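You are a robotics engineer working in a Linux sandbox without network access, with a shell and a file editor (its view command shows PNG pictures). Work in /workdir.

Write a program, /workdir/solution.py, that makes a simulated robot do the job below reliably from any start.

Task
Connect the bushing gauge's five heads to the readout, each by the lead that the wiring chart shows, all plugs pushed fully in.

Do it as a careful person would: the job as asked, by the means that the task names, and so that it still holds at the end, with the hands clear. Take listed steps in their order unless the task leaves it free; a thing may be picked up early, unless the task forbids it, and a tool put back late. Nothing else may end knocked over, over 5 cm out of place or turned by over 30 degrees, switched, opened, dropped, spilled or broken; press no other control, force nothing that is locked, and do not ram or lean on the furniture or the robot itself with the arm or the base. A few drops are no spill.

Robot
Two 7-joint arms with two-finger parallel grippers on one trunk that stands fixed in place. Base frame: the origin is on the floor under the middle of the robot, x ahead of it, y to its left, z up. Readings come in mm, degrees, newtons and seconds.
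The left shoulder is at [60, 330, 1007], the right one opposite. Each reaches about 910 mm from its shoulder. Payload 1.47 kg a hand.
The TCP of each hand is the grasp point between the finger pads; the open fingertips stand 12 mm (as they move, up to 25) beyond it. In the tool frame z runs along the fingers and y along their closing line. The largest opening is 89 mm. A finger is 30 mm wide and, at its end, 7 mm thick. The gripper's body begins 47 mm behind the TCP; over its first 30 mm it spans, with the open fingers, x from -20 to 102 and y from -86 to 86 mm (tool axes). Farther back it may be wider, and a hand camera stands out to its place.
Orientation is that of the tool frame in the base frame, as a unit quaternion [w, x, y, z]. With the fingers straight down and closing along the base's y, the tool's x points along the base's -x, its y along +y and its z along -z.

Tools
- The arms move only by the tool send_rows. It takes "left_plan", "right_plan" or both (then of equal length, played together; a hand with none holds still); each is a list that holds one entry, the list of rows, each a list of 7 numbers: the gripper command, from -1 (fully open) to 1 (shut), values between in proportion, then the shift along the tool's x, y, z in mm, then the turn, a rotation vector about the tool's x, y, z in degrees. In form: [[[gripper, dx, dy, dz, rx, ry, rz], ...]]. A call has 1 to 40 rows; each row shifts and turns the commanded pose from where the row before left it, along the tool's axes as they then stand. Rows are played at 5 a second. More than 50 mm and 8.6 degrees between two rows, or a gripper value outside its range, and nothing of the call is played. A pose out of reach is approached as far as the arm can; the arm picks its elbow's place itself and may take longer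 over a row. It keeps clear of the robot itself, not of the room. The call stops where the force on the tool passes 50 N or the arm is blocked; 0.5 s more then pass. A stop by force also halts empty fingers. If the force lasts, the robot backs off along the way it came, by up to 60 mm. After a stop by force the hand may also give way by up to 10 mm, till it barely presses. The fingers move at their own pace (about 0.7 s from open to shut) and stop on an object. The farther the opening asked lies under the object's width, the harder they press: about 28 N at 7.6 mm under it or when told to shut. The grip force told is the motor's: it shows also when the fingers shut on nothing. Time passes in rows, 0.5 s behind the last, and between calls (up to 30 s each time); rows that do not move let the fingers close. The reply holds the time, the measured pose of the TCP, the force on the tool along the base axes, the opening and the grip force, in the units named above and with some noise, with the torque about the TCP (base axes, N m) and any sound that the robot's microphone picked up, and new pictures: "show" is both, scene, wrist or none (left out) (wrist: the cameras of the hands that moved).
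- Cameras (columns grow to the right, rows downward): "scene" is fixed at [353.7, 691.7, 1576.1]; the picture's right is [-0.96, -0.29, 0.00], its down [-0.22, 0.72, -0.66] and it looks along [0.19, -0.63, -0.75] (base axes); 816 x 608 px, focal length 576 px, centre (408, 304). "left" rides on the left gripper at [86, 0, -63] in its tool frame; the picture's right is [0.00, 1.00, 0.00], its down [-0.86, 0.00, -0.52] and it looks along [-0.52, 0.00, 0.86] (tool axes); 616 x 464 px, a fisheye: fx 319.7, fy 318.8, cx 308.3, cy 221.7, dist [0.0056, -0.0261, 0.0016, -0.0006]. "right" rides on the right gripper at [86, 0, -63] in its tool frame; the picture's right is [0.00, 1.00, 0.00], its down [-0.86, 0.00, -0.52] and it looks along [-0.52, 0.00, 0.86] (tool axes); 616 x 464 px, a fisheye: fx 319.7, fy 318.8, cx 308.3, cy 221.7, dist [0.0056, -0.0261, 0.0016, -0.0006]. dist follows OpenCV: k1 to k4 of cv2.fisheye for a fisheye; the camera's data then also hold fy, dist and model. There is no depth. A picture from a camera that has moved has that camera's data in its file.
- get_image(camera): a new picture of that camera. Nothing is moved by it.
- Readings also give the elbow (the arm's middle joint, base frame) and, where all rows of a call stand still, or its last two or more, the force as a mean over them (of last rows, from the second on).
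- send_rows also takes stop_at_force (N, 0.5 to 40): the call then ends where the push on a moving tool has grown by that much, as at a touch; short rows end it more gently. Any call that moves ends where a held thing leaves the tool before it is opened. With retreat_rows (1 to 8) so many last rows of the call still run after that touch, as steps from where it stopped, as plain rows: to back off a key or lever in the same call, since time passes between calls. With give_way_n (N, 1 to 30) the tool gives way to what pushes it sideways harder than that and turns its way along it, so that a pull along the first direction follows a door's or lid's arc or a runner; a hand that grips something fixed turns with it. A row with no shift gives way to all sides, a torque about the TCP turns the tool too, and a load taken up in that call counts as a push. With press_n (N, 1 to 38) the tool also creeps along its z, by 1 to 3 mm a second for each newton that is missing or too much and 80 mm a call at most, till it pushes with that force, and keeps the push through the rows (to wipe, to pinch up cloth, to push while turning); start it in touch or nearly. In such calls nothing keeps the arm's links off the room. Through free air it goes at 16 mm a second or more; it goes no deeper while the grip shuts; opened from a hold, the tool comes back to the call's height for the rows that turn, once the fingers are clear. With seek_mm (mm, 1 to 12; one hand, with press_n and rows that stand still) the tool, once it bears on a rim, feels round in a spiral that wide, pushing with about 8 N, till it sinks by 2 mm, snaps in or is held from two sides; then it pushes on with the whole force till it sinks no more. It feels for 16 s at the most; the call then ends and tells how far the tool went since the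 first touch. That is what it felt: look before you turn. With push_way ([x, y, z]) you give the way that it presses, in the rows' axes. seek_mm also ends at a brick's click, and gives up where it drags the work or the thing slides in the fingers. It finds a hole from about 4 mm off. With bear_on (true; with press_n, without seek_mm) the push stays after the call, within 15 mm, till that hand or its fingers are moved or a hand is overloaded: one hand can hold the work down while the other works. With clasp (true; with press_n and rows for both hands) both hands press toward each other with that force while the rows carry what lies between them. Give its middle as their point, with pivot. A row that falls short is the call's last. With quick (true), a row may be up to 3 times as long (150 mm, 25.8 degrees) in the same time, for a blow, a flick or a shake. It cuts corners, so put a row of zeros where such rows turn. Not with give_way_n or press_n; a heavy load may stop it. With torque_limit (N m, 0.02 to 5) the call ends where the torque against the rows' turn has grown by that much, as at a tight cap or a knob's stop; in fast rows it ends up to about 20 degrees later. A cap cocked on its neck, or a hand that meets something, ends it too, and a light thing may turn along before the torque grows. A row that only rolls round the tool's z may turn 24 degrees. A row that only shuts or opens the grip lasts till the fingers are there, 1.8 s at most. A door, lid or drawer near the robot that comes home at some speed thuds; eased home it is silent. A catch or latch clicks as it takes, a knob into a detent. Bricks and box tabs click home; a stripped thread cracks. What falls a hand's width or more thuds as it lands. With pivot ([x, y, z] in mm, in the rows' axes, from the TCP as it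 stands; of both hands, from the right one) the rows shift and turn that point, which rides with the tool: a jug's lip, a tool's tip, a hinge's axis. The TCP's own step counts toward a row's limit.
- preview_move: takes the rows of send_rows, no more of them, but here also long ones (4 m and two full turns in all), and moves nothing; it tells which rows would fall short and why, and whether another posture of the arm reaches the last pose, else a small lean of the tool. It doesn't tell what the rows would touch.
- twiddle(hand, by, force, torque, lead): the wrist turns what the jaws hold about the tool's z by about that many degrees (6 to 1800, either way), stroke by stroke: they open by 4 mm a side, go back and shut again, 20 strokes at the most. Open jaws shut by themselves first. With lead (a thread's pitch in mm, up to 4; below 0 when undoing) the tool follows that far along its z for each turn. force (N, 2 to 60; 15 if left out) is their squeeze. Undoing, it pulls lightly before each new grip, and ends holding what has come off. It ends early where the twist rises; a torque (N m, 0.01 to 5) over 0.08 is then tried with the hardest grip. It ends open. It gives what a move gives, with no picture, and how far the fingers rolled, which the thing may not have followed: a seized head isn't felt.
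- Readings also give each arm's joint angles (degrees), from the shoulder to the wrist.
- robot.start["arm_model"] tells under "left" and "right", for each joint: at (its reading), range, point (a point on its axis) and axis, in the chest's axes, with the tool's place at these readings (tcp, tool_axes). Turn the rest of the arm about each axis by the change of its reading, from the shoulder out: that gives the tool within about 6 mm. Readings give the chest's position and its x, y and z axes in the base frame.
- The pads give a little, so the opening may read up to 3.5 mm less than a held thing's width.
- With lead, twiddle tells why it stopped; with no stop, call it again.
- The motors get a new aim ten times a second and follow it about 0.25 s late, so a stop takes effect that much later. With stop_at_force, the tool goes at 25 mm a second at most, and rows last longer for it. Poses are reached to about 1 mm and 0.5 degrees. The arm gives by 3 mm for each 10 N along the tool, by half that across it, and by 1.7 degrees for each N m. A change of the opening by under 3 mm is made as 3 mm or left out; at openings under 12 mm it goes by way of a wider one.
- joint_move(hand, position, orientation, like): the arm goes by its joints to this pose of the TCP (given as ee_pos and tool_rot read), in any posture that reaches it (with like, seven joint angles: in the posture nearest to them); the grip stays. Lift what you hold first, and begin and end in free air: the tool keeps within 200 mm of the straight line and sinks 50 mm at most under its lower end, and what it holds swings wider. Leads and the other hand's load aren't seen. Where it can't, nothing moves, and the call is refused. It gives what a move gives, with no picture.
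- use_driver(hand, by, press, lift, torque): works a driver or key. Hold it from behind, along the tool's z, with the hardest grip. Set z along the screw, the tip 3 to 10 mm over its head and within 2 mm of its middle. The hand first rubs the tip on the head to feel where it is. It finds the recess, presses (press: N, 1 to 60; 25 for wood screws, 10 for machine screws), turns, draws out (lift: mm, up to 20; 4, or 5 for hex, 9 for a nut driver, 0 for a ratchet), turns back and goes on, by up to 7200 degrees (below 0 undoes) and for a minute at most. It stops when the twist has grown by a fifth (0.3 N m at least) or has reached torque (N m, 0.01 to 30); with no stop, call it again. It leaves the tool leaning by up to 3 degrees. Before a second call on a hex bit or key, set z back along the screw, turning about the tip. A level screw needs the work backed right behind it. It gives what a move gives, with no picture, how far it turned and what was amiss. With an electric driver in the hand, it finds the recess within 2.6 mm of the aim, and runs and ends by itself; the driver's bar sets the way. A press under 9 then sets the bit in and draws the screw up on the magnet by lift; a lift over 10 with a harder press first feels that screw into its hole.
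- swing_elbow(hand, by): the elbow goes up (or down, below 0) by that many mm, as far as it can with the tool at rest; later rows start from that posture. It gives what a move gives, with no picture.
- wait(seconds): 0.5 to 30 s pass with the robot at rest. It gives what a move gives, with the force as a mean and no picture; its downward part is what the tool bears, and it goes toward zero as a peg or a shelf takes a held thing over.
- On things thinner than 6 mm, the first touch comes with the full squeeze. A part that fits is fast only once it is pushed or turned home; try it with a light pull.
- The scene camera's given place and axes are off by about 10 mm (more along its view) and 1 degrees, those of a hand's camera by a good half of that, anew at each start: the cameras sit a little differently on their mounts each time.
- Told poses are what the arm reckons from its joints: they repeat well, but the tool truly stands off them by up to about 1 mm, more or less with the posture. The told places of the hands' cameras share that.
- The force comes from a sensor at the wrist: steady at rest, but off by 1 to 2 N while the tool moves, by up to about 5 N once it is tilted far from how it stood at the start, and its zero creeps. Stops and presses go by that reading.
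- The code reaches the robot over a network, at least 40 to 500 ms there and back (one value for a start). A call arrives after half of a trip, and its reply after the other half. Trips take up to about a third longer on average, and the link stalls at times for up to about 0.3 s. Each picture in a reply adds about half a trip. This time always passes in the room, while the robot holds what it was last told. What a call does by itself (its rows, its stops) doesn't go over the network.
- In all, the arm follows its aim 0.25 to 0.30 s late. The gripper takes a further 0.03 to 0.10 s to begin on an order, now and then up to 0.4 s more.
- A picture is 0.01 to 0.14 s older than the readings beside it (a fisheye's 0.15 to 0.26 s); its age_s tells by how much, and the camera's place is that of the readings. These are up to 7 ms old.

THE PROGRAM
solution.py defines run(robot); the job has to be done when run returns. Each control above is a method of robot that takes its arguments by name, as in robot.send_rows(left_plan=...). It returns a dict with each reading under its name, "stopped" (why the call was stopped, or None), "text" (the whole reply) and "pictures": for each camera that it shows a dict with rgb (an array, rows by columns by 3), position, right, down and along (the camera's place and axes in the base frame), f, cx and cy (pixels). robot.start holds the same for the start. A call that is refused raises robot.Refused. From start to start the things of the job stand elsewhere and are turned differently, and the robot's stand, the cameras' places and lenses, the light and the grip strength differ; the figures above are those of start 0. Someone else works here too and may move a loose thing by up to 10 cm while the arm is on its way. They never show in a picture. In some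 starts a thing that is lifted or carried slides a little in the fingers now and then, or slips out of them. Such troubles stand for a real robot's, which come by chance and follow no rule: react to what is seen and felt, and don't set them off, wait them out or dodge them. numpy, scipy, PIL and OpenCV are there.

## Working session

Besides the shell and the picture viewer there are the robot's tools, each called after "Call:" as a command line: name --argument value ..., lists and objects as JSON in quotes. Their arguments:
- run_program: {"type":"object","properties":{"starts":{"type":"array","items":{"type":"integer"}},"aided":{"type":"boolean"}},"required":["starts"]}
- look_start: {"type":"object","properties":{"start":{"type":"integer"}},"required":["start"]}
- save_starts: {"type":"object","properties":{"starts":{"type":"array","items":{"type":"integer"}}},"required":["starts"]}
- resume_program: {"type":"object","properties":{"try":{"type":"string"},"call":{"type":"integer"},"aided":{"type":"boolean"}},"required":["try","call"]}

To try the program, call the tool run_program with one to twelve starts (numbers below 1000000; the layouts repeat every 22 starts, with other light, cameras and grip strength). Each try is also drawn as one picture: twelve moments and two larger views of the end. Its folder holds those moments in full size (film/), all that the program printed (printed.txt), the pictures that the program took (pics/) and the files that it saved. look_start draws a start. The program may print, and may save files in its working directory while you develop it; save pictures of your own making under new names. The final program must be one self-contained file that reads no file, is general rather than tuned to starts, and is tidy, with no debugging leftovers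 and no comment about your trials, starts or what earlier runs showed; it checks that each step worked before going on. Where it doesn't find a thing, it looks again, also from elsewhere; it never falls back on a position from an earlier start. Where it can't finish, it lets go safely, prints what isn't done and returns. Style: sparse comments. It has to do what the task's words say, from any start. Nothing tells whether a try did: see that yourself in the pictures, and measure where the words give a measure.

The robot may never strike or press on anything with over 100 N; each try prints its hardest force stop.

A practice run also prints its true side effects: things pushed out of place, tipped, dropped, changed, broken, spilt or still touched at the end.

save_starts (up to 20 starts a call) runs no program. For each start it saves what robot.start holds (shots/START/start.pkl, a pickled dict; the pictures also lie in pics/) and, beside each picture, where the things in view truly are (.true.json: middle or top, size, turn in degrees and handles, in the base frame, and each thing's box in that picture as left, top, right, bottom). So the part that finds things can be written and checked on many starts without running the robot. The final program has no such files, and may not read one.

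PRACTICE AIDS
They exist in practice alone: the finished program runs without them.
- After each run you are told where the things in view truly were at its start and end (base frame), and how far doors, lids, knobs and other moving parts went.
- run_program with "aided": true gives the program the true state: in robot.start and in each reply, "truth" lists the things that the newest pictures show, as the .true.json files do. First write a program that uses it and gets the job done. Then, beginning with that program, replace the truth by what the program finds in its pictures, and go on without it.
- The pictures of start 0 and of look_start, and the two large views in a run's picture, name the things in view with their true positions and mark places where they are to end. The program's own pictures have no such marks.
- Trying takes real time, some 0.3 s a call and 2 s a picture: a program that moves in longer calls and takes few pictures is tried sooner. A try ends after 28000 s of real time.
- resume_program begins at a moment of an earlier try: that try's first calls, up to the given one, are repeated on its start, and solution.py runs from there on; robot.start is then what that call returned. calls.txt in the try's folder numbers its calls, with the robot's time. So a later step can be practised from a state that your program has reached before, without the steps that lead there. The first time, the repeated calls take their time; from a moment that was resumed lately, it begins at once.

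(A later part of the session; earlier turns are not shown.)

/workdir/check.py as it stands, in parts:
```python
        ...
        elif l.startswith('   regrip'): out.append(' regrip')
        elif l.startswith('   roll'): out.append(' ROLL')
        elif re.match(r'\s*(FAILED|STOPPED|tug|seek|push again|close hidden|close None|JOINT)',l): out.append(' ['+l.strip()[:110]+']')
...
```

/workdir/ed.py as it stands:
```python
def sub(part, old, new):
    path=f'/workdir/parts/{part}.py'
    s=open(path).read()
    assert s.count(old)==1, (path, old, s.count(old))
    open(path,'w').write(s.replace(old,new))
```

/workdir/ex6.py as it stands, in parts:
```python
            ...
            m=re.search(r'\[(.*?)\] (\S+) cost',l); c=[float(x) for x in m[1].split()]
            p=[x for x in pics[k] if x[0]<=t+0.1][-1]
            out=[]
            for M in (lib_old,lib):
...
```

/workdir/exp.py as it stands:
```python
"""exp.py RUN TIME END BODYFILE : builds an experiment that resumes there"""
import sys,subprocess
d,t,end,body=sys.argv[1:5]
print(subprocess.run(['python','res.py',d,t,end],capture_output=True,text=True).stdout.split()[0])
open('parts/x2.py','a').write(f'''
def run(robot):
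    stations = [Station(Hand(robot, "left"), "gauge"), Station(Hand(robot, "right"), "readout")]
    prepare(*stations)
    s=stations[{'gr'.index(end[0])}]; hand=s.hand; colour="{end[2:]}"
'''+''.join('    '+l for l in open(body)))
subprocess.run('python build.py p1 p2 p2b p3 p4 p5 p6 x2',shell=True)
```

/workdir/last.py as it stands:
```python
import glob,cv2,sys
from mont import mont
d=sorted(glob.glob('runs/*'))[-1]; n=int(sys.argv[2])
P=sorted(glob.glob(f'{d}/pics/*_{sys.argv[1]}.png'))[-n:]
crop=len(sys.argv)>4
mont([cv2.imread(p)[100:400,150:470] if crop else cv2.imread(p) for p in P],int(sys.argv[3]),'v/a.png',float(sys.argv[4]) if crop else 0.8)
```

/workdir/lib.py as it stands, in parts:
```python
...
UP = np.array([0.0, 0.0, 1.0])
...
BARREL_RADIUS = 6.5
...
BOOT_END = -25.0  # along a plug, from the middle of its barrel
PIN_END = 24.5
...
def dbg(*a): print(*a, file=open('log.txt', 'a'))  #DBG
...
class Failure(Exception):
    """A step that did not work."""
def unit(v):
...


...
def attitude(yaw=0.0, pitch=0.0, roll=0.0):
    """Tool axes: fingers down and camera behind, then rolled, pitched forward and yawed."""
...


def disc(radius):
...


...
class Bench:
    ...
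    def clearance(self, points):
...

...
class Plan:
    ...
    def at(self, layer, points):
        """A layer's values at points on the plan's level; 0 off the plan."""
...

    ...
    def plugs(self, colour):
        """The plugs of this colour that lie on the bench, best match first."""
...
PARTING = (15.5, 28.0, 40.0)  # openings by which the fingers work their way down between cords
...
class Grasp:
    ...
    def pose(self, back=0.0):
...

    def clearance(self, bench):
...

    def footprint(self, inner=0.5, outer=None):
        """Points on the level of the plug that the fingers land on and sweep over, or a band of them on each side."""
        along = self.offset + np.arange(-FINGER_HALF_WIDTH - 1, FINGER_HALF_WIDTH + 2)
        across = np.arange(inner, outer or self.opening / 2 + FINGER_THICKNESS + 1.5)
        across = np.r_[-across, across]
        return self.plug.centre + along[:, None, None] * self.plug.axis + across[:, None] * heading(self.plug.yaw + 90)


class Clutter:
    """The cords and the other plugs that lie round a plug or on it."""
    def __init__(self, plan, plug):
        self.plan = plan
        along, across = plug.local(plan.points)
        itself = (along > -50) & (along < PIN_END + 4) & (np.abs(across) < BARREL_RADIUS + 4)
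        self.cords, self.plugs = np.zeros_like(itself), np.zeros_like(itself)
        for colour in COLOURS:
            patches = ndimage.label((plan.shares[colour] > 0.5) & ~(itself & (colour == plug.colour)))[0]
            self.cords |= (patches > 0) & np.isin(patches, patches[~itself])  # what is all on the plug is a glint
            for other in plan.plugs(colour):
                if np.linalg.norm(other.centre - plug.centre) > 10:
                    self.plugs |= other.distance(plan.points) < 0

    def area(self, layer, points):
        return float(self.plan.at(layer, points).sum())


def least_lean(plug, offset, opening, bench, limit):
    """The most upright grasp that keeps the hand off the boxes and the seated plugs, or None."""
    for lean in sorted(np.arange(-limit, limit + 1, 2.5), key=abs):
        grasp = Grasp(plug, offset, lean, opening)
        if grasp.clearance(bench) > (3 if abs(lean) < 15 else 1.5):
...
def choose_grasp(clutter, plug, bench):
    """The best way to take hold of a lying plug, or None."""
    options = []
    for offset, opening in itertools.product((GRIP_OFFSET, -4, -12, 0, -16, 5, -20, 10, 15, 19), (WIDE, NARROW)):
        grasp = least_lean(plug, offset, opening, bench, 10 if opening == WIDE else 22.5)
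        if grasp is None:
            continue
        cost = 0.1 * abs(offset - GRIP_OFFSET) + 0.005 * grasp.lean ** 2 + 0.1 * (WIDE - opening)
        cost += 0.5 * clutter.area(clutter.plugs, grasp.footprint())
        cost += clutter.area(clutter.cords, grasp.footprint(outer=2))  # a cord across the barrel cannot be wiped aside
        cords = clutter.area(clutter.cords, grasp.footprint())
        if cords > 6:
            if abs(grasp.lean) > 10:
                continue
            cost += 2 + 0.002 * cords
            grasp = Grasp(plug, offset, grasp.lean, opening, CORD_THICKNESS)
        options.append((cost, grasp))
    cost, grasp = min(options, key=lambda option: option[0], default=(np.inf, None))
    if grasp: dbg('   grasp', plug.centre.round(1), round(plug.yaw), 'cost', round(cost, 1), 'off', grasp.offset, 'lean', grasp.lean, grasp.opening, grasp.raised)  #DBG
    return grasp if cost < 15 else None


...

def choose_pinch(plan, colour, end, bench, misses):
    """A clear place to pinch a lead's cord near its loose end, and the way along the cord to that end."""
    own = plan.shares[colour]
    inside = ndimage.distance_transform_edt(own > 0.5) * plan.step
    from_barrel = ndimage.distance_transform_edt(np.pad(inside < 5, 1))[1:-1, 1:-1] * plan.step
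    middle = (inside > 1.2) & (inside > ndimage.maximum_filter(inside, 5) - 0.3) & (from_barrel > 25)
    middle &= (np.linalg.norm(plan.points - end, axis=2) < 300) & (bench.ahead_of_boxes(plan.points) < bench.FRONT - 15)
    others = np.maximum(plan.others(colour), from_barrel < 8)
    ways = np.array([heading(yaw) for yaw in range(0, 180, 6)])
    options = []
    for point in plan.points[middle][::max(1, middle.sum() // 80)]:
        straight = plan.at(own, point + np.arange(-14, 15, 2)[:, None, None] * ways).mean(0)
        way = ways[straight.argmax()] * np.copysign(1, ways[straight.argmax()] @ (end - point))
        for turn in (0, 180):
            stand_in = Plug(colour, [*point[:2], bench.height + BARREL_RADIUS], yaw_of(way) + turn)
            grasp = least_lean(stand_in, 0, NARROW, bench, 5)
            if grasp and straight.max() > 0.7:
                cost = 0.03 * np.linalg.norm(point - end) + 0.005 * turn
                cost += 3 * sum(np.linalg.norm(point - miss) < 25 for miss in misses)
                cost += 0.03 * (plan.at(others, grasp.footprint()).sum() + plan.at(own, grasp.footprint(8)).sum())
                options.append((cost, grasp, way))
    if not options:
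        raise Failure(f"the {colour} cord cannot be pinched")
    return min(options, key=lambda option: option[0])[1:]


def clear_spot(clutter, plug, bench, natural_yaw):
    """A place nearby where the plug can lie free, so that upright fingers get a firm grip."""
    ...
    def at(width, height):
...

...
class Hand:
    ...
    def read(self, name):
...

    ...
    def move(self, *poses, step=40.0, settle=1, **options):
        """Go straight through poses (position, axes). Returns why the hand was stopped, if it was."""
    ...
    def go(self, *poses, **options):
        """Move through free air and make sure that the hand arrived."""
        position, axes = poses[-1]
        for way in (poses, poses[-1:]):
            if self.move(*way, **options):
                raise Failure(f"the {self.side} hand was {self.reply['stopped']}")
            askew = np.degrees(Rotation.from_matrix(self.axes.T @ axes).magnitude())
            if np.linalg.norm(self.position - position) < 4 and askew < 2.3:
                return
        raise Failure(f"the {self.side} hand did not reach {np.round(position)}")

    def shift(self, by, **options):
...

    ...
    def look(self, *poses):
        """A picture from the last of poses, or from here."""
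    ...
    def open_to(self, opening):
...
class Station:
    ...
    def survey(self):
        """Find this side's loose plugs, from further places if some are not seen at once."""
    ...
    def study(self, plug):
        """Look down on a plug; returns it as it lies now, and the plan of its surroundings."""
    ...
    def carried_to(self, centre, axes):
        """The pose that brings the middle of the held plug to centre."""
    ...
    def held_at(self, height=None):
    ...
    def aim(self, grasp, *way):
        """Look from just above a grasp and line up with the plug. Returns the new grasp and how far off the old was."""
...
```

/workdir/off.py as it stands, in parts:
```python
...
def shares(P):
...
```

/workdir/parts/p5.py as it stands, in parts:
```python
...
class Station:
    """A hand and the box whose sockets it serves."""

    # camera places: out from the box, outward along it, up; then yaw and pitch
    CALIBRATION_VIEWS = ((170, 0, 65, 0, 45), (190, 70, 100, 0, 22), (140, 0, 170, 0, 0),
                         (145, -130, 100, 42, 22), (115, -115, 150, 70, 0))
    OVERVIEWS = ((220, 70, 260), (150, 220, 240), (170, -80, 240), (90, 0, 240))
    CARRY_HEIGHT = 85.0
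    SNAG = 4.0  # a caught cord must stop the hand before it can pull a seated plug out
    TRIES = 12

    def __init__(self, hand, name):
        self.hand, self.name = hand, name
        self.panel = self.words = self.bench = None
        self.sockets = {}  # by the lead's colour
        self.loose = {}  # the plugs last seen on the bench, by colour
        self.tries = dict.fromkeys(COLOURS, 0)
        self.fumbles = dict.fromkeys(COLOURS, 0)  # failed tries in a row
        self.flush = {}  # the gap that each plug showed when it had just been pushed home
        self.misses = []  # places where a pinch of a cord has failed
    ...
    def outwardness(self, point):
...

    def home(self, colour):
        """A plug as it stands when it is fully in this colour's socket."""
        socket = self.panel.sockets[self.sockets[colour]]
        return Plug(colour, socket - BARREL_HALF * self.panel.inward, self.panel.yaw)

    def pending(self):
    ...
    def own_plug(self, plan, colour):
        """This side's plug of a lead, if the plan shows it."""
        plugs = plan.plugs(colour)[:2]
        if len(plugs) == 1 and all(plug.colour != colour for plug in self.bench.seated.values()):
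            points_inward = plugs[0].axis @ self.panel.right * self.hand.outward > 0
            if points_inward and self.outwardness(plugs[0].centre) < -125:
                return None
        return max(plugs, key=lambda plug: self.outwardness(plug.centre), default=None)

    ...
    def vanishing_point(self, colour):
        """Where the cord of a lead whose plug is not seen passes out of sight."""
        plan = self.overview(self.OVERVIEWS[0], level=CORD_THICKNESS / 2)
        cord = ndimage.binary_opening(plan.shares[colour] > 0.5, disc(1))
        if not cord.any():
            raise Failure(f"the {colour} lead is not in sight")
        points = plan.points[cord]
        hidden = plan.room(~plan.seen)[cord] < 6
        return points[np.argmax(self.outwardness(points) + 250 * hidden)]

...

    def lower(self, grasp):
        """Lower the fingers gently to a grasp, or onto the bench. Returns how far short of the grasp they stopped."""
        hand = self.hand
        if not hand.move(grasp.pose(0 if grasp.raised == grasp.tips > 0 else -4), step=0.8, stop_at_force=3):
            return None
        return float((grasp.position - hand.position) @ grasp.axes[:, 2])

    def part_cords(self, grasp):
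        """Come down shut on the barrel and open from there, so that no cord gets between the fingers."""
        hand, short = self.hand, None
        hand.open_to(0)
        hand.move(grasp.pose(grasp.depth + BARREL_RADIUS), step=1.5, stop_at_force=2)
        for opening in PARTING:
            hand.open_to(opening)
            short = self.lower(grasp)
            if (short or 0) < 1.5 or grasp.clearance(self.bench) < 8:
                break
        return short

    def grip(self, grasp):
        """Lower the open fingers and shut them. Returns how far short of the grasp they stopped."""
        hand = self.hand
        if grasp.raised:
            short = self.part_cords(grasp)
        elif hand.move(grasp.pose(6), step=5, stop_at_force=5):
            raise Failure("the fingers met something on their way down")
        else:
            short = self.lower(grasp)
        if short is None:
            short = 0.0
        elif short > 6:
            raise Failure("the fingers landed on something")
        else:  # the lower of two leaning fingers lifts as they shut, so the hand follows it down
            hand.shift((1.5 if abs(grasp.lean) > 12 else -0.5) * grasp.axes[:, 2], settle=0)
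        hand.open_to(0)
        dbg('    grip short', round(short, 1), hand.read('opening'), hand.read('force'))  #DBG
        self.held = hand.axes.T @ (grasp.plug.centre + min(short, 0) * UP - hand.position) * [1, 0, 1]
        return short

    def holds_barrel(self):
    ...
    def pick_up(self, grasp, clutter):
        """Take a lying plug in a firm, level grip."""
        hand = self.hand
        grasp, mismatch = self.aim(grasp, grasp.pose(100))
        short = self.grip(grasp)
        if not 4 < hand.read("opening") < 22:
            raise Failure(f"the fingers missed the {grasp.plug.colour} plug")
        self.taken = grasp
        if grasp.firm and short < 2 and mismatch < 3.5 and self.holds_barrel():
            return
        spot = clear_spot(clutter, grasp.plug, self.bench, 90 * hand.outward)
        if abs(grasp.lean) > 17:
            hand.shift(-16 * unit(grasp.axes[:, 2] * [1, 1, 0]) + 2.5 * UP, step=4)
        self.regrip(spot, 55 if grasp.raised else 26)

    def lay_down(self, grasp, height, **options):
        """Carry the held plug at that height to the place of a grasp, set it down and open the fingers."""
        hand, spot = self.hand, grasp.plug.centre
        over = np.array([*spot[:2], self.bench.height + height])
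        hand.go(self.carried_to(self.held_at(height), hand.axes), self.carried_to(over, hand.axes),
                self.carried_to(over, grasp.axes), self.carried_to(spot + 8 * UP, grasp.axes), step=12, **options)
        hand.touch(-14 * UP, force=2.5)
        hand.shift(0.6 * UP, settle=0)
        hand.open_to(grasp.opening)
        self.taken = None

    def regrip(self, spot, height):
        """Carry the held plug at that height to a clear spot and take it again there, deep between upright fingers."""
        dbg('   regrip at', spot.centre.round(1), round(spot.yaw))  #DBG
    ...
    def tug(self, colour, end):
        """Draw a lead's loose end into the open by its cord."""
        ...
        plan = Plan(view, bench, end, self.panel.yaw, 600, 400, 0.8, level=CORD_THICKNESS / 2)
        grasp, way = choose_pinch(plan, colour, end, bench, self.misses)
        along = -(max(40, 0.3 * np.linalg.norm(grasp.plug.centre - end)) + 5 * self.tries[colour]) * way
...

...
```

View /workdir/v/a.png

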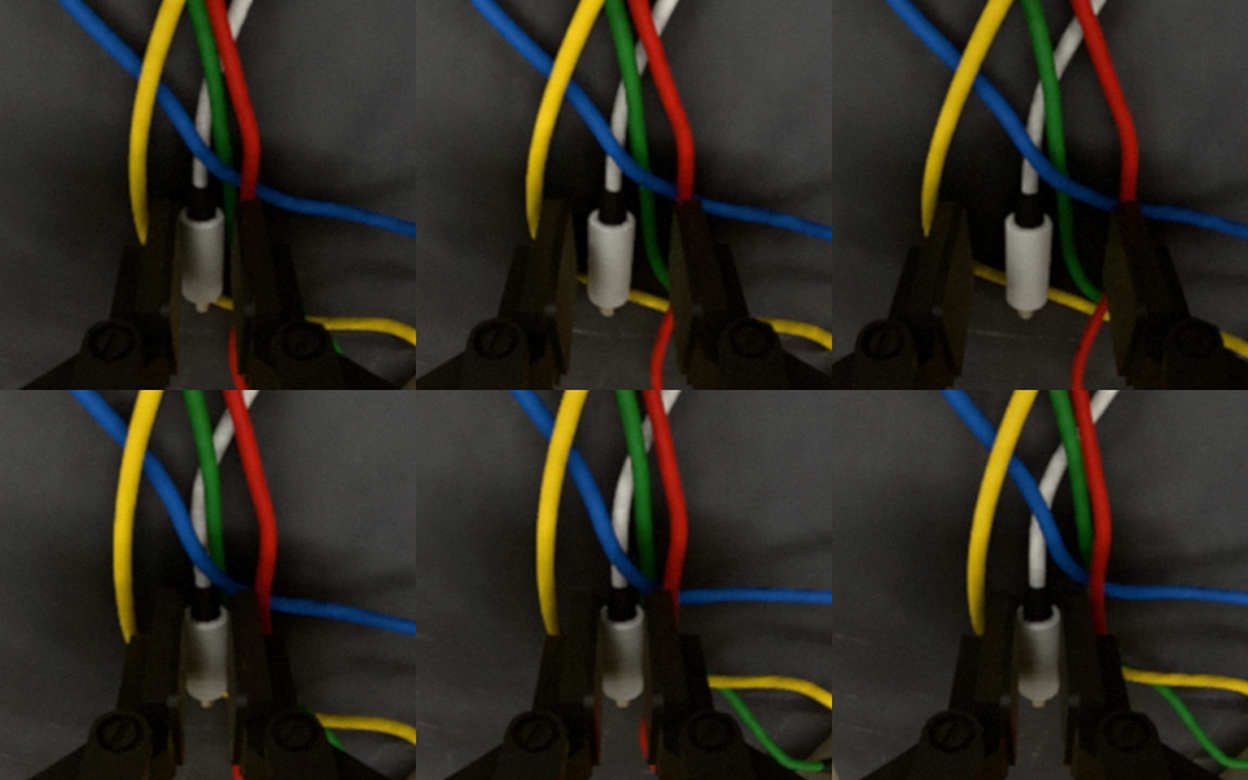

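```bash
cd /workdir && python - <<'EOF'
from ed import sub
sub('p2b','FINGER_THICKNESS + 1.5)\n        across','FINGER_THICKNESS + 2)\n        across')
s=open('ex6.py').read()
s=s.replace("            p=[x for x in pics[k] if x[0]<=t+0.1][-1]\n","            p=[x for x in pics[k] if t-3<x[0]<=t+0.1]\n            if not p or float(l.split('cost')[1].split()[0])<0.3: continue\n            p=p[-1]\n")
open('ex6.py','w').write(s)
EOF
./mk; time python ex6.py
```

```text
0 026_start10 588.6 yellow [(-20, 0.0, 18.0, 4.6), (-8.0, 0.0, 22.0, 4.6)]
1 026_start6 1168.8 green [None, (5, 0.0, 22.0, 4.6)]
2 026_start6 1386.2 red [None, (-8.0, 0.0, 22.0, 4.6)]
3 026_start6 1457.6 red [(-20, 0.0, 18.0, 4.6), (-12, 0.0, 22.0, 4.6)]
4 026_start6 1613.3 white [None, (-4, 7.5, 22.0, 4.6)]
5 026_start6 1685.2 white [None, (10, 0.0, 22.0, 4.6)]
6 027_start44 328.1 green [(-4, 0.0, 22.0, 4.6), (0, 0.0, 22.0, 4.6)]
7 027_start45 458.0 white [None, (-8.0, 0.0, 22.0, 4.6)]
8 027_start45 496.0 white [None, (-4, 0.0, 22.0, 4.6)]
9 027_start45 542.6 white [None, (15, 0.0, 22.0, 4.6)]
10 027_start47 303.2 red [(-8.0, 0.0, 22.0, 4.6), (10, 0.0, 18.0, 0.0)]
11 027_start50 144.9 blue [(-16, -2.5, 18.0, 0.0), (-20, -2.5, 18.0, 0.0)]
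12 028_start55 405.7 green [(-16, 0.0, 18.0, 0.0), (-20, 0.0, 18.0, 0.0)]
13 029_start68 98.5 blue [(-8.0, -10.0, 22.0, 0.0), (-8.0, -10.0, 18.0, 0.0)]
14 029_start68 491.0 red [(-20, 0.0, 18.0, 0.0), (-20, 0.0, 18.0, 4.6)]
15 029_start72 147.4 blue [(-16, -2.5, 18.0, 0.0), (-20, -2.5, 18.0, 0.0)]
16 033_start10 463.7 yellow [None, (5, 0.0, 22.0, 4.6)]
17 033_start10 669.0 white [None, (19, 0.0, 22.0, 4.6)]
18 033_start10 703.1 white [None, (19, 0.0, 22.0, 4.6)]
19 033_start10 784.3 white [None, (0, 0.0, 22.0, 4.6)]
20 033_start10 936.6 white [None, (19, 0.0, 22.0, 4.6)]
21 033_start10 1038.5 white [None, (5, 0.0, 22.0, 4.6)]
22 033_start10 1065.2 white [None, (5, 0.0, 22.0, 4.6)]
23 033_start23 295.8 yellow [(-8.0, -17.5, 18.0, 0.0), (-12, -17.5, 18.0, 0.0)]
24 033_start67 531.0 white [None, (19, 0.0, 22.0, 4.6)]
25 033_start67 575.5 white [None, (0, 0.0, 22.0, 4.6)]
136
real	1m50.540s
user	1m43.775s
sys	0m7.373s
```

View /workdir/v/a.png

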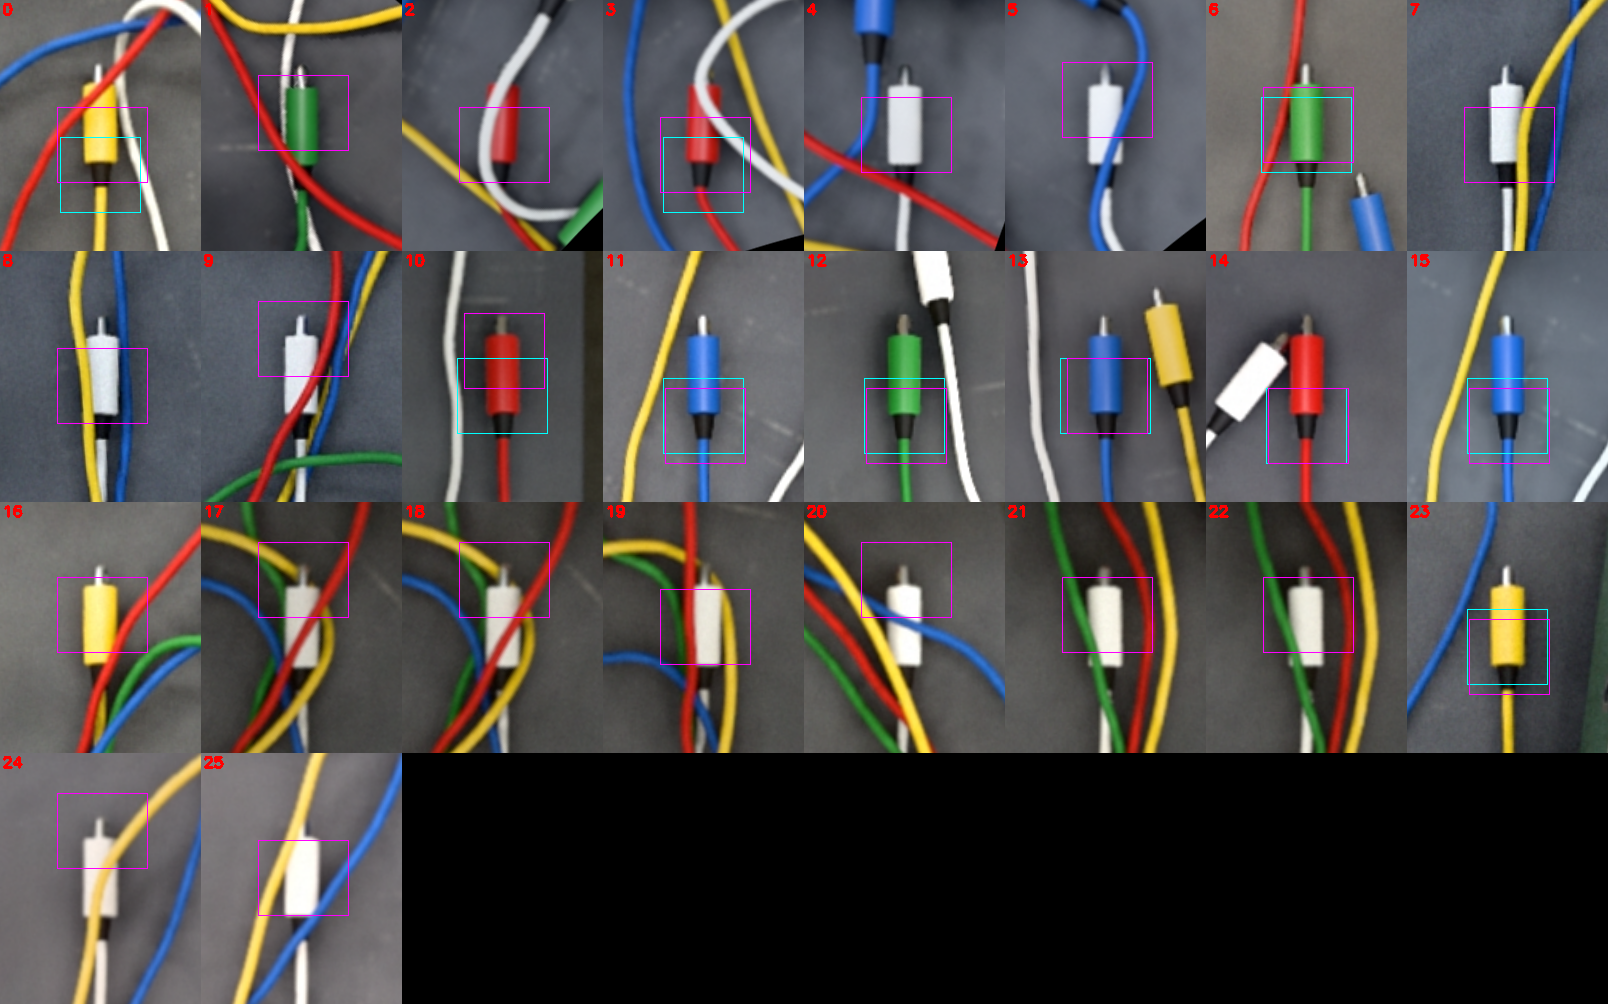

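```bash
cd /workdir && python - <<'EOF'
from ed import sub
sub('p2b','def footprint(self, inner=0.5, outer=None):','def footprint(self, inner=1.0, outer=None):')
sub('p2b','FINGER_THICKNESS + 2)\n        across','FINGER_THICKNESS + 1.5)\n        across')
sub('p2b','''        cost += clutter.area(clutter.cords, grasp.footprint(outer=2))  # a cord across the barrel cannot be wiped aside
''','''        # a cord on the barrel's flank can be wiped aside, one across its top hardly
        cost += 0.04 * clutter.area(clutter.cords, grasp.footprint(0.5, BARREL_RADIUS + 1))
        cost += 0.7 * clutter.area(clutter.cords, grasp.footprint(0.5, 2))
''')
s=open('parts/p5.py').read()
a=s.index('    def lower(self, grasp):'); b=s.index('        hand.open_to(0)\n        dbg(\'    grip short')
s=s[:a]+'''    def lower(self, grasp, beyond=0.0):
        """Lower the fingers till they touch something. Returns how far short of the grasp they are."""
        self.hand.move(grasp.pose(-beyond), step=0.8, stop_at_force=3)
        short = float((grasp.position - self.hand.position) @ grasp.axes[:, 2])
        dbg('      lowered', round(short, 1), self.hand.read('opening'))  #DBG
        return short

    def part_cords(self, grasp):
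        """Come down shut on the barrel and open from there, so that no cord gets between the fingers."""
        hand = self.hand
        hand.open_to(0)
        hand.move(grasp.pose(grasp.depth + BARREL_RADIUS), step=1.5, stop_at_force=2)
        for opening in PARTING:
            hand.open_to(opening)
            short = self.lower(grasp)
            if short < 1.5 or grasp.clearance(self.bench) < 8:
                break
        return short

    def grip(self, grasp):
        """Lower the fingers and shut them. Returns how far short of the grasp they stopped."""
        hand = self.hand
        if grasp.raised:
            short = self.part_cords(grasp)
        elif hand.move(grasp.pose(6), step=5, stop_at_force=5):
            raise Failure("the fingers met something on their way down")
        else:
            short = self.lower(grasp, beyond=4)
            # the lower of two leaning fingers lifts as they shut, so the hand follows it down
            hand.shift((1.5 if abs(grasp.lean) > 12 else -0.5) * grasp.axes[:, 2], settle=0)
        if short > 6:
            raise Failure("the fingers landed on something")
'''+s[b:]
open('parts/p5.py','w').write(s)
sub('p5','''    TRIES = 12
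''','''    TRIES = 12
    BORDER = -160.0  # midway between the boxes; far beyond it a hand would meet the other arm
''')
sub('p5','plugs = plan.plugs(colour)[:2]','plugs = [plug for plug in plan.plugs(colour) if self.outwardness(plug.centre) > self.BORDER - 60][:2]')
sub('p5','''        cord = ndimage.binary_opening(plan.shares[colour] > 0.5, disc(1))
''','''        cord = ndimage.binary_opening(plan.shares[colour] > 0.5, disc(1)) & self.own_side(plan)
''')
sub('p5','''    def home(self, colour):''','''    def own_side(self, plan):
        return self.outwardness(plan.points) > self.BORDER

    def home(self, colour):''')
sub('p5','choose_pinch(plan, colour, end, bench, self.misses)','choose_pinch(plan, self.own_side(plan), colour, end, bench, self.misses)')
sub('p2b','def choose_pinch(plan, colour, end, bench, misses):','def choose_pinch(plan, allowed, colour, end, bench, misses):')
sub('p2b','middle = (inside > 1.2) & (inside','middle = allowed & (inside > 1.2) & (inside')
sub('p4','''            if self.move(*way, **options):
                raise Failure(f"the {self.side} hand was {self.reply['stopped']}")''','''            if self.move(*way, **options):
                raise Failure(f"the {self.side} hand was stopped on its way")''')
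sub('p4','''            raise Failure(f"the {self.side} hand was {self.reply['stopped']}")
        return View''','''            raise Failure(f"the {self.side} hand was stopped on its way")
        return View''')
sub('p5','''        hand.open_to(0)
        dbg('    grip short\'''','''        hand.open_to(0)
        if grasp.raised: hand.look()  #DBG
        dbg('    grip short\'''')
EOF
sed -i 's/(mv|grip|jm|\[a-z\]+ \\\[)/(mv|grip|jm|lowered|[a-z]+ \\[)/' check.py; ./mk; python res.py runs/033_start10 631.8 r-white | cut -c1-10; python build.py p1 p2 p2b p3 p4 p5 p6 x2
```

```text
252 [('rea
```

Call:
resume_program --try "033_start10" --call 252

```text
start 10: the program ran to its end; ended at 993 s after 178 calls; force stops 0; side effects: none; picture: runs/037_start10/film.png
truly, at the start (base frame, mm): yellow lead middle [472.0, -199.0, 743.0]; yellow plug middle [484.0, 96.0, 746.0], turned 175.0 degrees; yellow plug middle [461.0, -493.0, 746.0], turned 8.0 degrees; red lead middle [434.0, -53.0, 743.0]; red plug middle [426.0, 242.0, 746.0], turned 19.0 degrees; red plug middle [442.0, -348.0, 746.0], turned 5.0 degrees; blue lead middle [571.0, -141.0, 744.0]; blue plug middle [603.0, 152.0, 746.0], turned 175.0 degrees; blue plug middle [553.0, -435.0, 746.0], turned 3.0 degrees; white lead middle [542.0, -6.0, 743.0]; white plug middle [563.0, 286.0, 746.0], turned 175.0 degrees; white plug middle [512.0, -297.0, 746.0], turned -4.0 degrees; green lead middle [539.0, -33.0, 743.0]; green plug middle [474.0, 252.0, 746.0], turned -170.0 degrees; green plug middle [608.0, -317.0, 746.0], turned 19.0 degrees; master bushing middle [728.0, 110.0, 831.0], turned -90.0 degrees
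truly, at the end (base frame, mm): yellow lead middle [510.0, -8.0, 761.0]; yellow plug middle [624.0, 199.0, 780.0], turned 92.0 degrees; yellow plug middle [624.0, -165.0, 779.0], turned 175.0 degrees; red lead middle [519.0, -71.0, 757.0]; red plug middle [624.0, 154.0, 780.0], turned 62.0 degrees; red plug middle [625.0, -255.0, 780.0], turned 93.0 degrees; blue lead middle [502.0, -45.0, 751.0]; blue plug middle [625.0, 110.0, 780.0], turned -84.0 degrees; blue plug middle [624.0, -120.0, 780.0], turned -89.0 degrees; white lead middle [531.0, -73.0, 762.0]; white plug middle [625.0, 65.0, 780.0], turned 92.0 degrees; white plug middle [625.0, -300.0, 780.0], turned -89.0 degrees; green lead middle [492.0, -77.0, 753.0]; green plug middle [625.0, 20.0, 780.0], turned -89.0 degrees; green plug middle [625.0, -210.0, 780.0], turned 95.0 degrees; master bushing middle [728.0, 110.0, 831.0], turned -90.0 degrees
Trying again: the right hand was stopped on its way.
Trying again: the right hand was stopped on its way.
Trying again: the fingers landed on something.
Trying again: the right hand was stopped on its way.
Trying again: the right hand was stopped on its way.
All five leads are connected.
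```

```bash
cd /workdir && d=$(ls -d runs/* | tail -1); python check.py $d | cut -c1-330; grep "lowered" $d/log.txt | tr '\n' ';'; python pt.py $d 630 760 right 4 0.75
```

```text
##### runs/037_start10
r-white 633.2 (510,-177,318) c15.0 o19 l0.0 r4.6 regrip [FAILED the right hand was stopped on its way] i:y-0.1 i:r-0.6 i:b0.2 i:g0.1
r-white 679.6 (511,-180,328) c3.7 o0 l0.0 r4.6 regrip [FAILED the right hand was stopped on its way] i:y-0.6 i:r-1. i:b0. i:g0.
r-white 726.8 [tug white [ 518. -179.  747.] [ 428. -113.  747.] -42 [90.  0.  0.] [-41.  37.   0.]] [FAILED the fingers landed on something] i:y-0.3 i:r-0.9 i:b0.2 i:g0.1
r-white 749.1 (517,-181,336) c3.6 o0 l0.0 r4.6 short1.2/w12.8 regrip [FAILED the right hand was stopped on its way] i:y-0.6 i:r-1.3 i:b0. i:g-0.
r-white 795.1 (518,-182,337) c3.7 o0 l0.0 r4.6 regrip [FAILED the right hand was stopped on its way] i:y-0.6 i:r-1.9 i:b0.1 i:g-0.2 [push again red 1.3 False] i:y-0.6 i:r-0.1 i:b0. i:g-0.1
r-white 858.7 [tug white [ 519. -185.  747.] [454. -57. 747.] -96 [48.  0.  0.] [ 8. 73.  0.]] short0.2/w3.6 i:y-0.3 i:r0.1 i:b0.4 i:g0.3
r-white 899.2 (473,-172,331) c3.5 o-8.0 l0.0 r4.6 regrip ft8.4 i:y-0.5 i:r0. i:b0.1 i:w0.7 i:g0. i:y-0.6 i:r-0.8 i:b0. i:w0.7 i:g0. i:y-0.6 i:r-0.4 i:b-0.1 i:w0.4 i:g-0.3
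      lowered 2.4 14.8;      lowered 1.9 27.6;      lowered 0.6 39.6;      lowered 8.0 14.8;      lowered 1.8 28.1;      lowered -0.1 40.0;      lowered 7.2 17.6;      lowered 2.7 14.8;      lowered 1.2 27.6;      lowered 2.5 14.8;      lowered 0.8 28.1;      lowered 0.2 17.6;      lowered -0.4 16.1;      lowered 0.3 21.6;17
```

View /workdir/v/a.png

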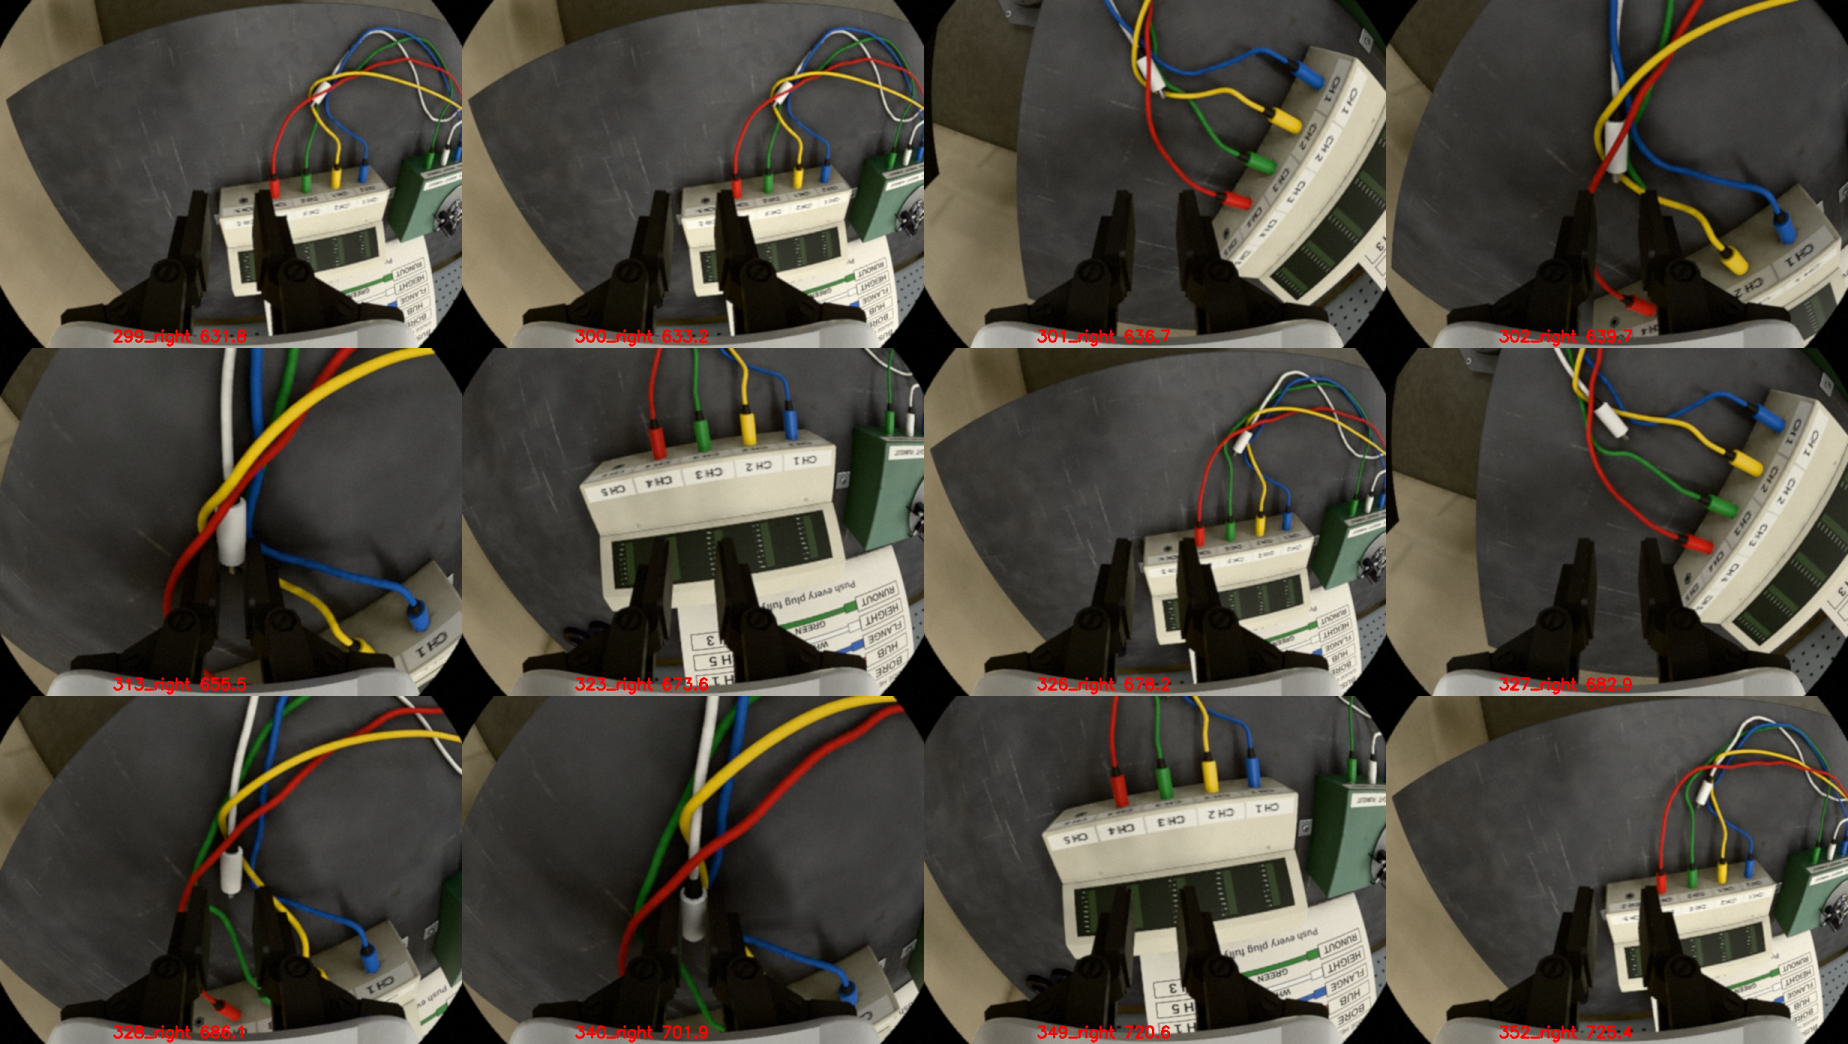

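```bash
cd /workdir && grep -A2 "regrip at" runs/037_start10/log.txt | cut -c1-130; awk '$2<=679.7' runs/037_start10/calls.txt | tail -1 | cut -c1-60; cat > e2.txt <<'EOF'
s.survey()
plug,plan=s.study(s.loose[colour]); clutter=Clutter(plan,plug); grasp=choose_grasp(clutter,plug,s.bench)
grasp,mm=s.aim(grasp,grasp.pose(100))
s.grip(grasp)
for h in (55,90,125):
    hand.move(s.carried_to(s.held_at(h),hand.axes),step=12,stop_at_force=4); hand.look()
hand.move(s.carried_to(s.held_at(125),attitude(plug.yaw,35)),step=12,stop_at_force=4); hand.look()
hand.move(s.carried_to(s.held_at(85),attitude(plug.yaw,0)),step=12,stop_at_force=4); hand.look()
EOF
python exp.py runs/033_start10 631.8 r-white e2.txt
```

```text
   regrip at [ 467.5 -225.4  746.8] 318
      mv r 660.9 [ 481.9 -238.2  779.1] [26.7 28.8 39.3] [ 3.2  0.7 -0.8] 12.8 -88.1 stopped in row 9 (right hand): the force on t
   FAILED the right hand was stopped on its way
--
   regrip at [ 464.8 -226.8  746.8] 328
      mv r 707.7 [ 465.3 -227.2  779.6] [22.5 21.1 38.4] [ 2.8 -0.4 -0.5] 12.8 -106.3 stopped in row 9 (right hand): the force on 
   FAILED the right hand was stopped on its way
--
   regrip at [ 473.  -253.4  746.8] 335
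      mv r 775.5 [ 473.7 -253.7  779.8] [21.2 32.2 39.5] [ 3.5  0.2 -0.5] 12.8 -96.2 stopped in row 11 (right hand): the force on 
   FAILED the right hand was stopped on its way
--
   regrip at [ 470.9 -252.7  746.8] 336
      mv r 821.3 [ 471.7 -253.1  779.2] [20.4 28.4 39.3] [ 2.9  0.4 -0.9] 12.8 -97.1 stopped in row 11 (right hand): the force on 
   FAILED the right hand was stopped on its way
--
   regrip at [ 466.7 -254.4  746.8] 330
      mv r 926.2 [ 459.6 -250.2  777.9] [0.3 0.1 0.2] [ 0.7 -0.3 -0.2] 12.8 -90.0  
      mv r 929.4 [ 459.9 -250.1  764.1] [0.1 0.1 5.2] [ 0.5 -0.3  0.5] 12.8 -89.5 stopped in row 13 (right hand): the force on the
278 679.6 s send_rows
252
```

Call:
resume_program --try "037_start10" --call 278

```text
start 10: the program ran to its end; ended at 724 s after 24 calls; force stops 0; side effects: gw white lead b is still touched; picture: runs/038_start10/film.png
truly, at the start (base frame, mm): yellow lead middle [472.0, -199.0, 743.0]; yellow plug middle [484.0, 96.0, 746.0], turned 175.0 degrees; yellow plug middle [461.0, -493.0, 746.0], turned 8.0 degrees; red lead middle [434.0, -53.0, 743.0]; red plug middle [426.0, 242.0, 746.0], turned 19.0 degrees; red plug middle [442.0, -348.0, 746.0], turned 5.0 degrees; blue lead middle [571.0, -141.0, 744.0]; blue plug middle [603.0, 152.0, 746.0], turned 175.0 degrees; blue plug middle [553.0, -435.0, 746.0], turned 3.0 degrees; white lead middle [542.0, -6.0, 743.0]; white plug middle [563.0, 286.0, 746.0], turned 175.0 degrees; white plug middle [512.0, -297.0, 746.0], turned -4.0 degrees; green lead middle [539.0, -33.0, 743.0]; green plug middle [474.0, 252.0, 746.0], turned -170.0 degrees; green plug middle [608.0, -317.0, 746.0], turned 19.0 degrees; master bushing middle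 [728.0, 110.0, 831.0], turned -90.0 degrees
truly, at the end (base frame, mm): yellow lead middle [513.0, -18.0, 764.0]; yellow plug middle [624.0, 199.0, 780.0], turned 93.0 degrees; yellow plug middle [624.0, -165.0, 781.0], turned 8.0 degrees; red lead middle [509.0, -59.0, 769.0]; red plug middle [625.0, 154.0, 780.0], turned 47.0 degrees; red plug middle [624.0, -254.0, 781.0], turned 73.0 degrees; blue lead middle [504.0, -46.0, 753.0]; blue plug middle [625.0, 110.0, 780.0], turned -87.0 degrees; blue plug middle [625.0, -121.0, 780.0], turned -90.0 degrees; white lead middle [493.0, 7.0, 763.0]; white plug middle [625.0, 65.0, 780.0], turned 94.0 degrees; white plug middle [512.0, -180.0, 828.0], turned 0.0 degrees; green lead middle [497.0, -75.0, 755.0]; green plug middle [625.0, 20.0, 780.0], turned -90.0 degrees; green plug middle [625.0, -210.0, 780.0], turned 95.0 degrees; master bushing middle [728.0, 110.0, 831.0], turned -90.0 degrees
```

```bash
cd /workdir && tail -12 $(ls -d runs/* | tail -1)/log.txt | cut -c1-130; python last.py right 6 3
```

```text
      mv r 705.6 [ 514.1 -179.5  771.6] [0. 0. 0.] [2.5 0.2 4. ] 12.8 -98.7  
    grip short 0.3 12.8 [2.5 0.2 4. ]
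      mv r 708.4 [ 514.1 -179.5  820.1] [-1.9 -0.5 -2.3] [ 0.4 -0.3 -0.4] 12.8 -103.3  
      mv r 709.8 [ 512.2 -180.   817.8] [-0.1  0.  -0.1] [ 0.5 -0.2 -0.4] 12.8 -103.2  
      mv r 712.1 [ 512.1 -180.   855.1] [ 0.5 -0.1  0.4] [ 0.8 -0.3 -0.8] 12.8 -106.7  
      mv r 713.5 [ 512.6 -180.1  855.5] [-0.2  0.  -0.3] [ 0.8 -0.1 -0.9] 12.8 -106.7  
      mv r 715.6 [ 512.4 -180.1  890.1] [ 0.1  0.8 -0.3] [ 1.2  0.1 -1.3] 12.8 -109.6  
      mv r 717.0 [ 512.5 -179.3  889.8] [-0.1  0.  -0.1] [ 0.9  0.  -1. ] 12.8 -109.6  
      mv r 718.8 [ 500.  -171.7  886.5] [-0.6 -0.3  0.5] [ 0.1 -0.1 -0.2] 12.8 -73.4  
      mv r 720.2 [ 499.4 -172.   887. ] [ 0.3 -0.3  0. ] [ 0.4 -0.1 -0.3] 12.8 -73.5  
      mv r 722.6 [ 512.  -179.9  850.1] [-0.1  0.7 -0.3] [ 0.3 -0.4 -0.1] 12.8 -143.7  
      mv r 724.0 [ 511.9 -179.2  849.8] [ 0.  -0.1  0.1] [ 0.3 -0.4  0.1] 12.8 -143.7  
```

View /workdir/v/a.png

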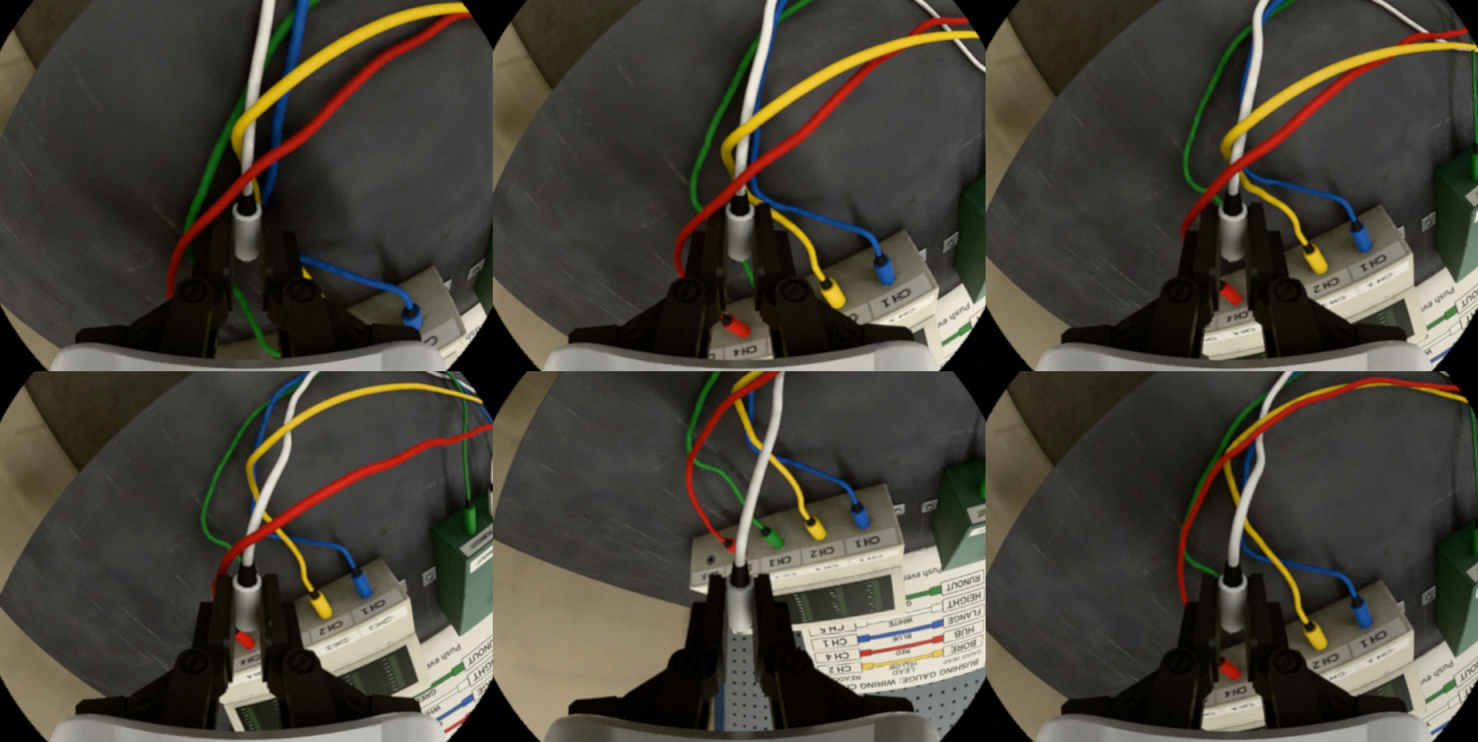

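```bash
cd /workdir && python - <<'EOF'
from ed import sub
s=open('parts/p5.py').read()
a=s.index('        self.taken = grasp\n        if grasp.firm'); b=s.index('    def lay_down(')
s=s[:a]+'''        self.taken = grasp
        firm = grasp.firm and short < 2 and mismatch < 3.5
        if abs(grasp.lean) > 17:
            hand.shift(-16 * unit(grasp.axes[:, 2] * [1, 1, 0]) + 2.5 * UP, step=4)
        entangled = clutter.entangles(colour for colour in self.sockets if colour not in self.pending())
        if entangled:
            self.shed_cords(grasp.plug.yaw)
        if not (firm and self.holds_barrel()):
            spot = clear_spot(clutter, grasp.plug, self.bench, 90 * hand.outward)
            self.regrip(spot, self.CARRY_HEIGHT if entangled else 26)

    def shed_cords(self, yaw):
        """Lift the held plug and tip it both ways, so that cords which lie across it slide off."""
        dbg('   shed')  #DBG
        way = [(45, self.hand.axes), (90, attitude(yaw, -25)), (125, attitude(yaw, 35)), (110, attitude(yaw))]
        if self.hand.move(*(self.carried_to(self.held_at(height), axes) for height, axes in way),
                          step=12, stop_at_force=self.SNAG):
            raise Failure("a cord is caught on the hand")
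        self.hand.look()  #DBG

'''+s[b:]
open('parts/p5.py','w').write(s)
sub('p2b','''        self.cords, self.plugs = np.zeros_like(itself), np.zeros_like(itself)
''','''        self.near = (along > -80) & (along < PIN_END) & (np.abs(across) < np.where(along < BOOT_END, 8, 18))
        self.cords, self.plugs = np.zeros_like(itself), np.zeros_like(itself)
''')
sub('p2b','''        return float(self.plan.at(layer, points).sum())
''','''        return float(self.plan.at(layer, points).sum())

    def entangles(self, colours):
        """Whether a cord of one of these colours lies at the plug or across its cord close behind it."""
        cords = self.cords & self.near
        return any((self.plan.shares[colour][cords] > 0.5).sum() * self.plan.step ** 2 > 12 for colour in colours)
''')
s=open('check.py').read()
s=s.replace("        elif l.startswith('   roll')","        elif l.startswith('   shed'): out.append(' shed')\n        elif l.startswith('   roll')")
open('check.py','w').write(s)
EOF
./mk; python res.py runs/033_start10 631.8 r-white | cut -c1-10; python build.py p1 p2 p2b p3 p4 p5 p6 x2
```

```text
252 [('rea
```

Call:
resume_program --try "033_start10" --call 252

```text
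start 10: the program ran to its end; ended at 815 s after 71 calls; force stops 0; side effects: none; picture: runs/039_start10/film.png
truly, at the start (base frame, mm): yellow lead middle [472.0, -199.0, 743.0]; yellow plug middle [484.0, 96.0, 746.0], turned 175.0 degrees; yellow plug middle [461.0, -493.0, 746.0], turned 8.0 degrees; red lead middle [434.0, -53.0, 743.0]; red plug middle [426.0, 242.0, 746.0], turned 19.0 degrees; red plug middle [442.0, -348.0, 746.0], turned 5.0 degrees; blue lead middle [571.0, -141.0, 744.0]; blue plug middle [603.0, 152.0, 746.0], turned 175.0 degrees; blue plug middle [553.0, -435.0, 746.0], turned 3.0 degrees; white lead middle [542.0, -6.0, 743.0]; white plug middle [563.0, 286.0, 746.0], turned 175.0 degrees; white plug middle [512.0, -297.0, 746.0], turned -4.0 degrees; green lead middle [539.0, -33.0, 743.0]; green plug middle [474.0, 252.0, 746.0], turned -170.0 degrees; green plug middle [608.0, -317.0, 746.0], turned 19.0 degrees; master bushing middle [728.0, 110.0, 831.0], turned -90.0 degrees
truly, at the end (base frame, mm): yellow lead middle [510.0, -9.0, 759.0]; yellow plug middle [625.0, 199.0, 780.0], turned 92.0 degrees; yellow plug middle [625.0, -165.0, 780.0], turned -166.0 degrees; red lead middle [512.0, -57.0, 758.0]; red plug middle [625.0, 154.0, 780.0], turned 51.0 degrees; red plug middle [625.0, -255.0, 780.0], turned 87.0 degrees; blue lead middle [511.0, -60.0, 753.0]; blue plug middle [625.0, 110.0, 780.0], turned -86.0 degrees; blue plug middle [625.0, -121.0, 780.0], turned -88.0 degrees; white lead middle [524.0, -78.0, 760.0]; white plug middle [625.0, 65.0, 780.0], turned 93.0 degrees; white plug middle [625.0, -300.0, 780.0], turned -89.0 degrees; green lead middle [498.0, -87.0, 753.0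]; green plug middle [625.0, 20.0, 780.0], turned -90.0 degrees; green plug middle [625.0, -210.0, 780.0], turned 95.0 degrees; master bushing middle [728.0, 110.0, 831.0], turned -90.0 degrees
Trying again: the white plug did not snap in.
All five leads are connected.
```

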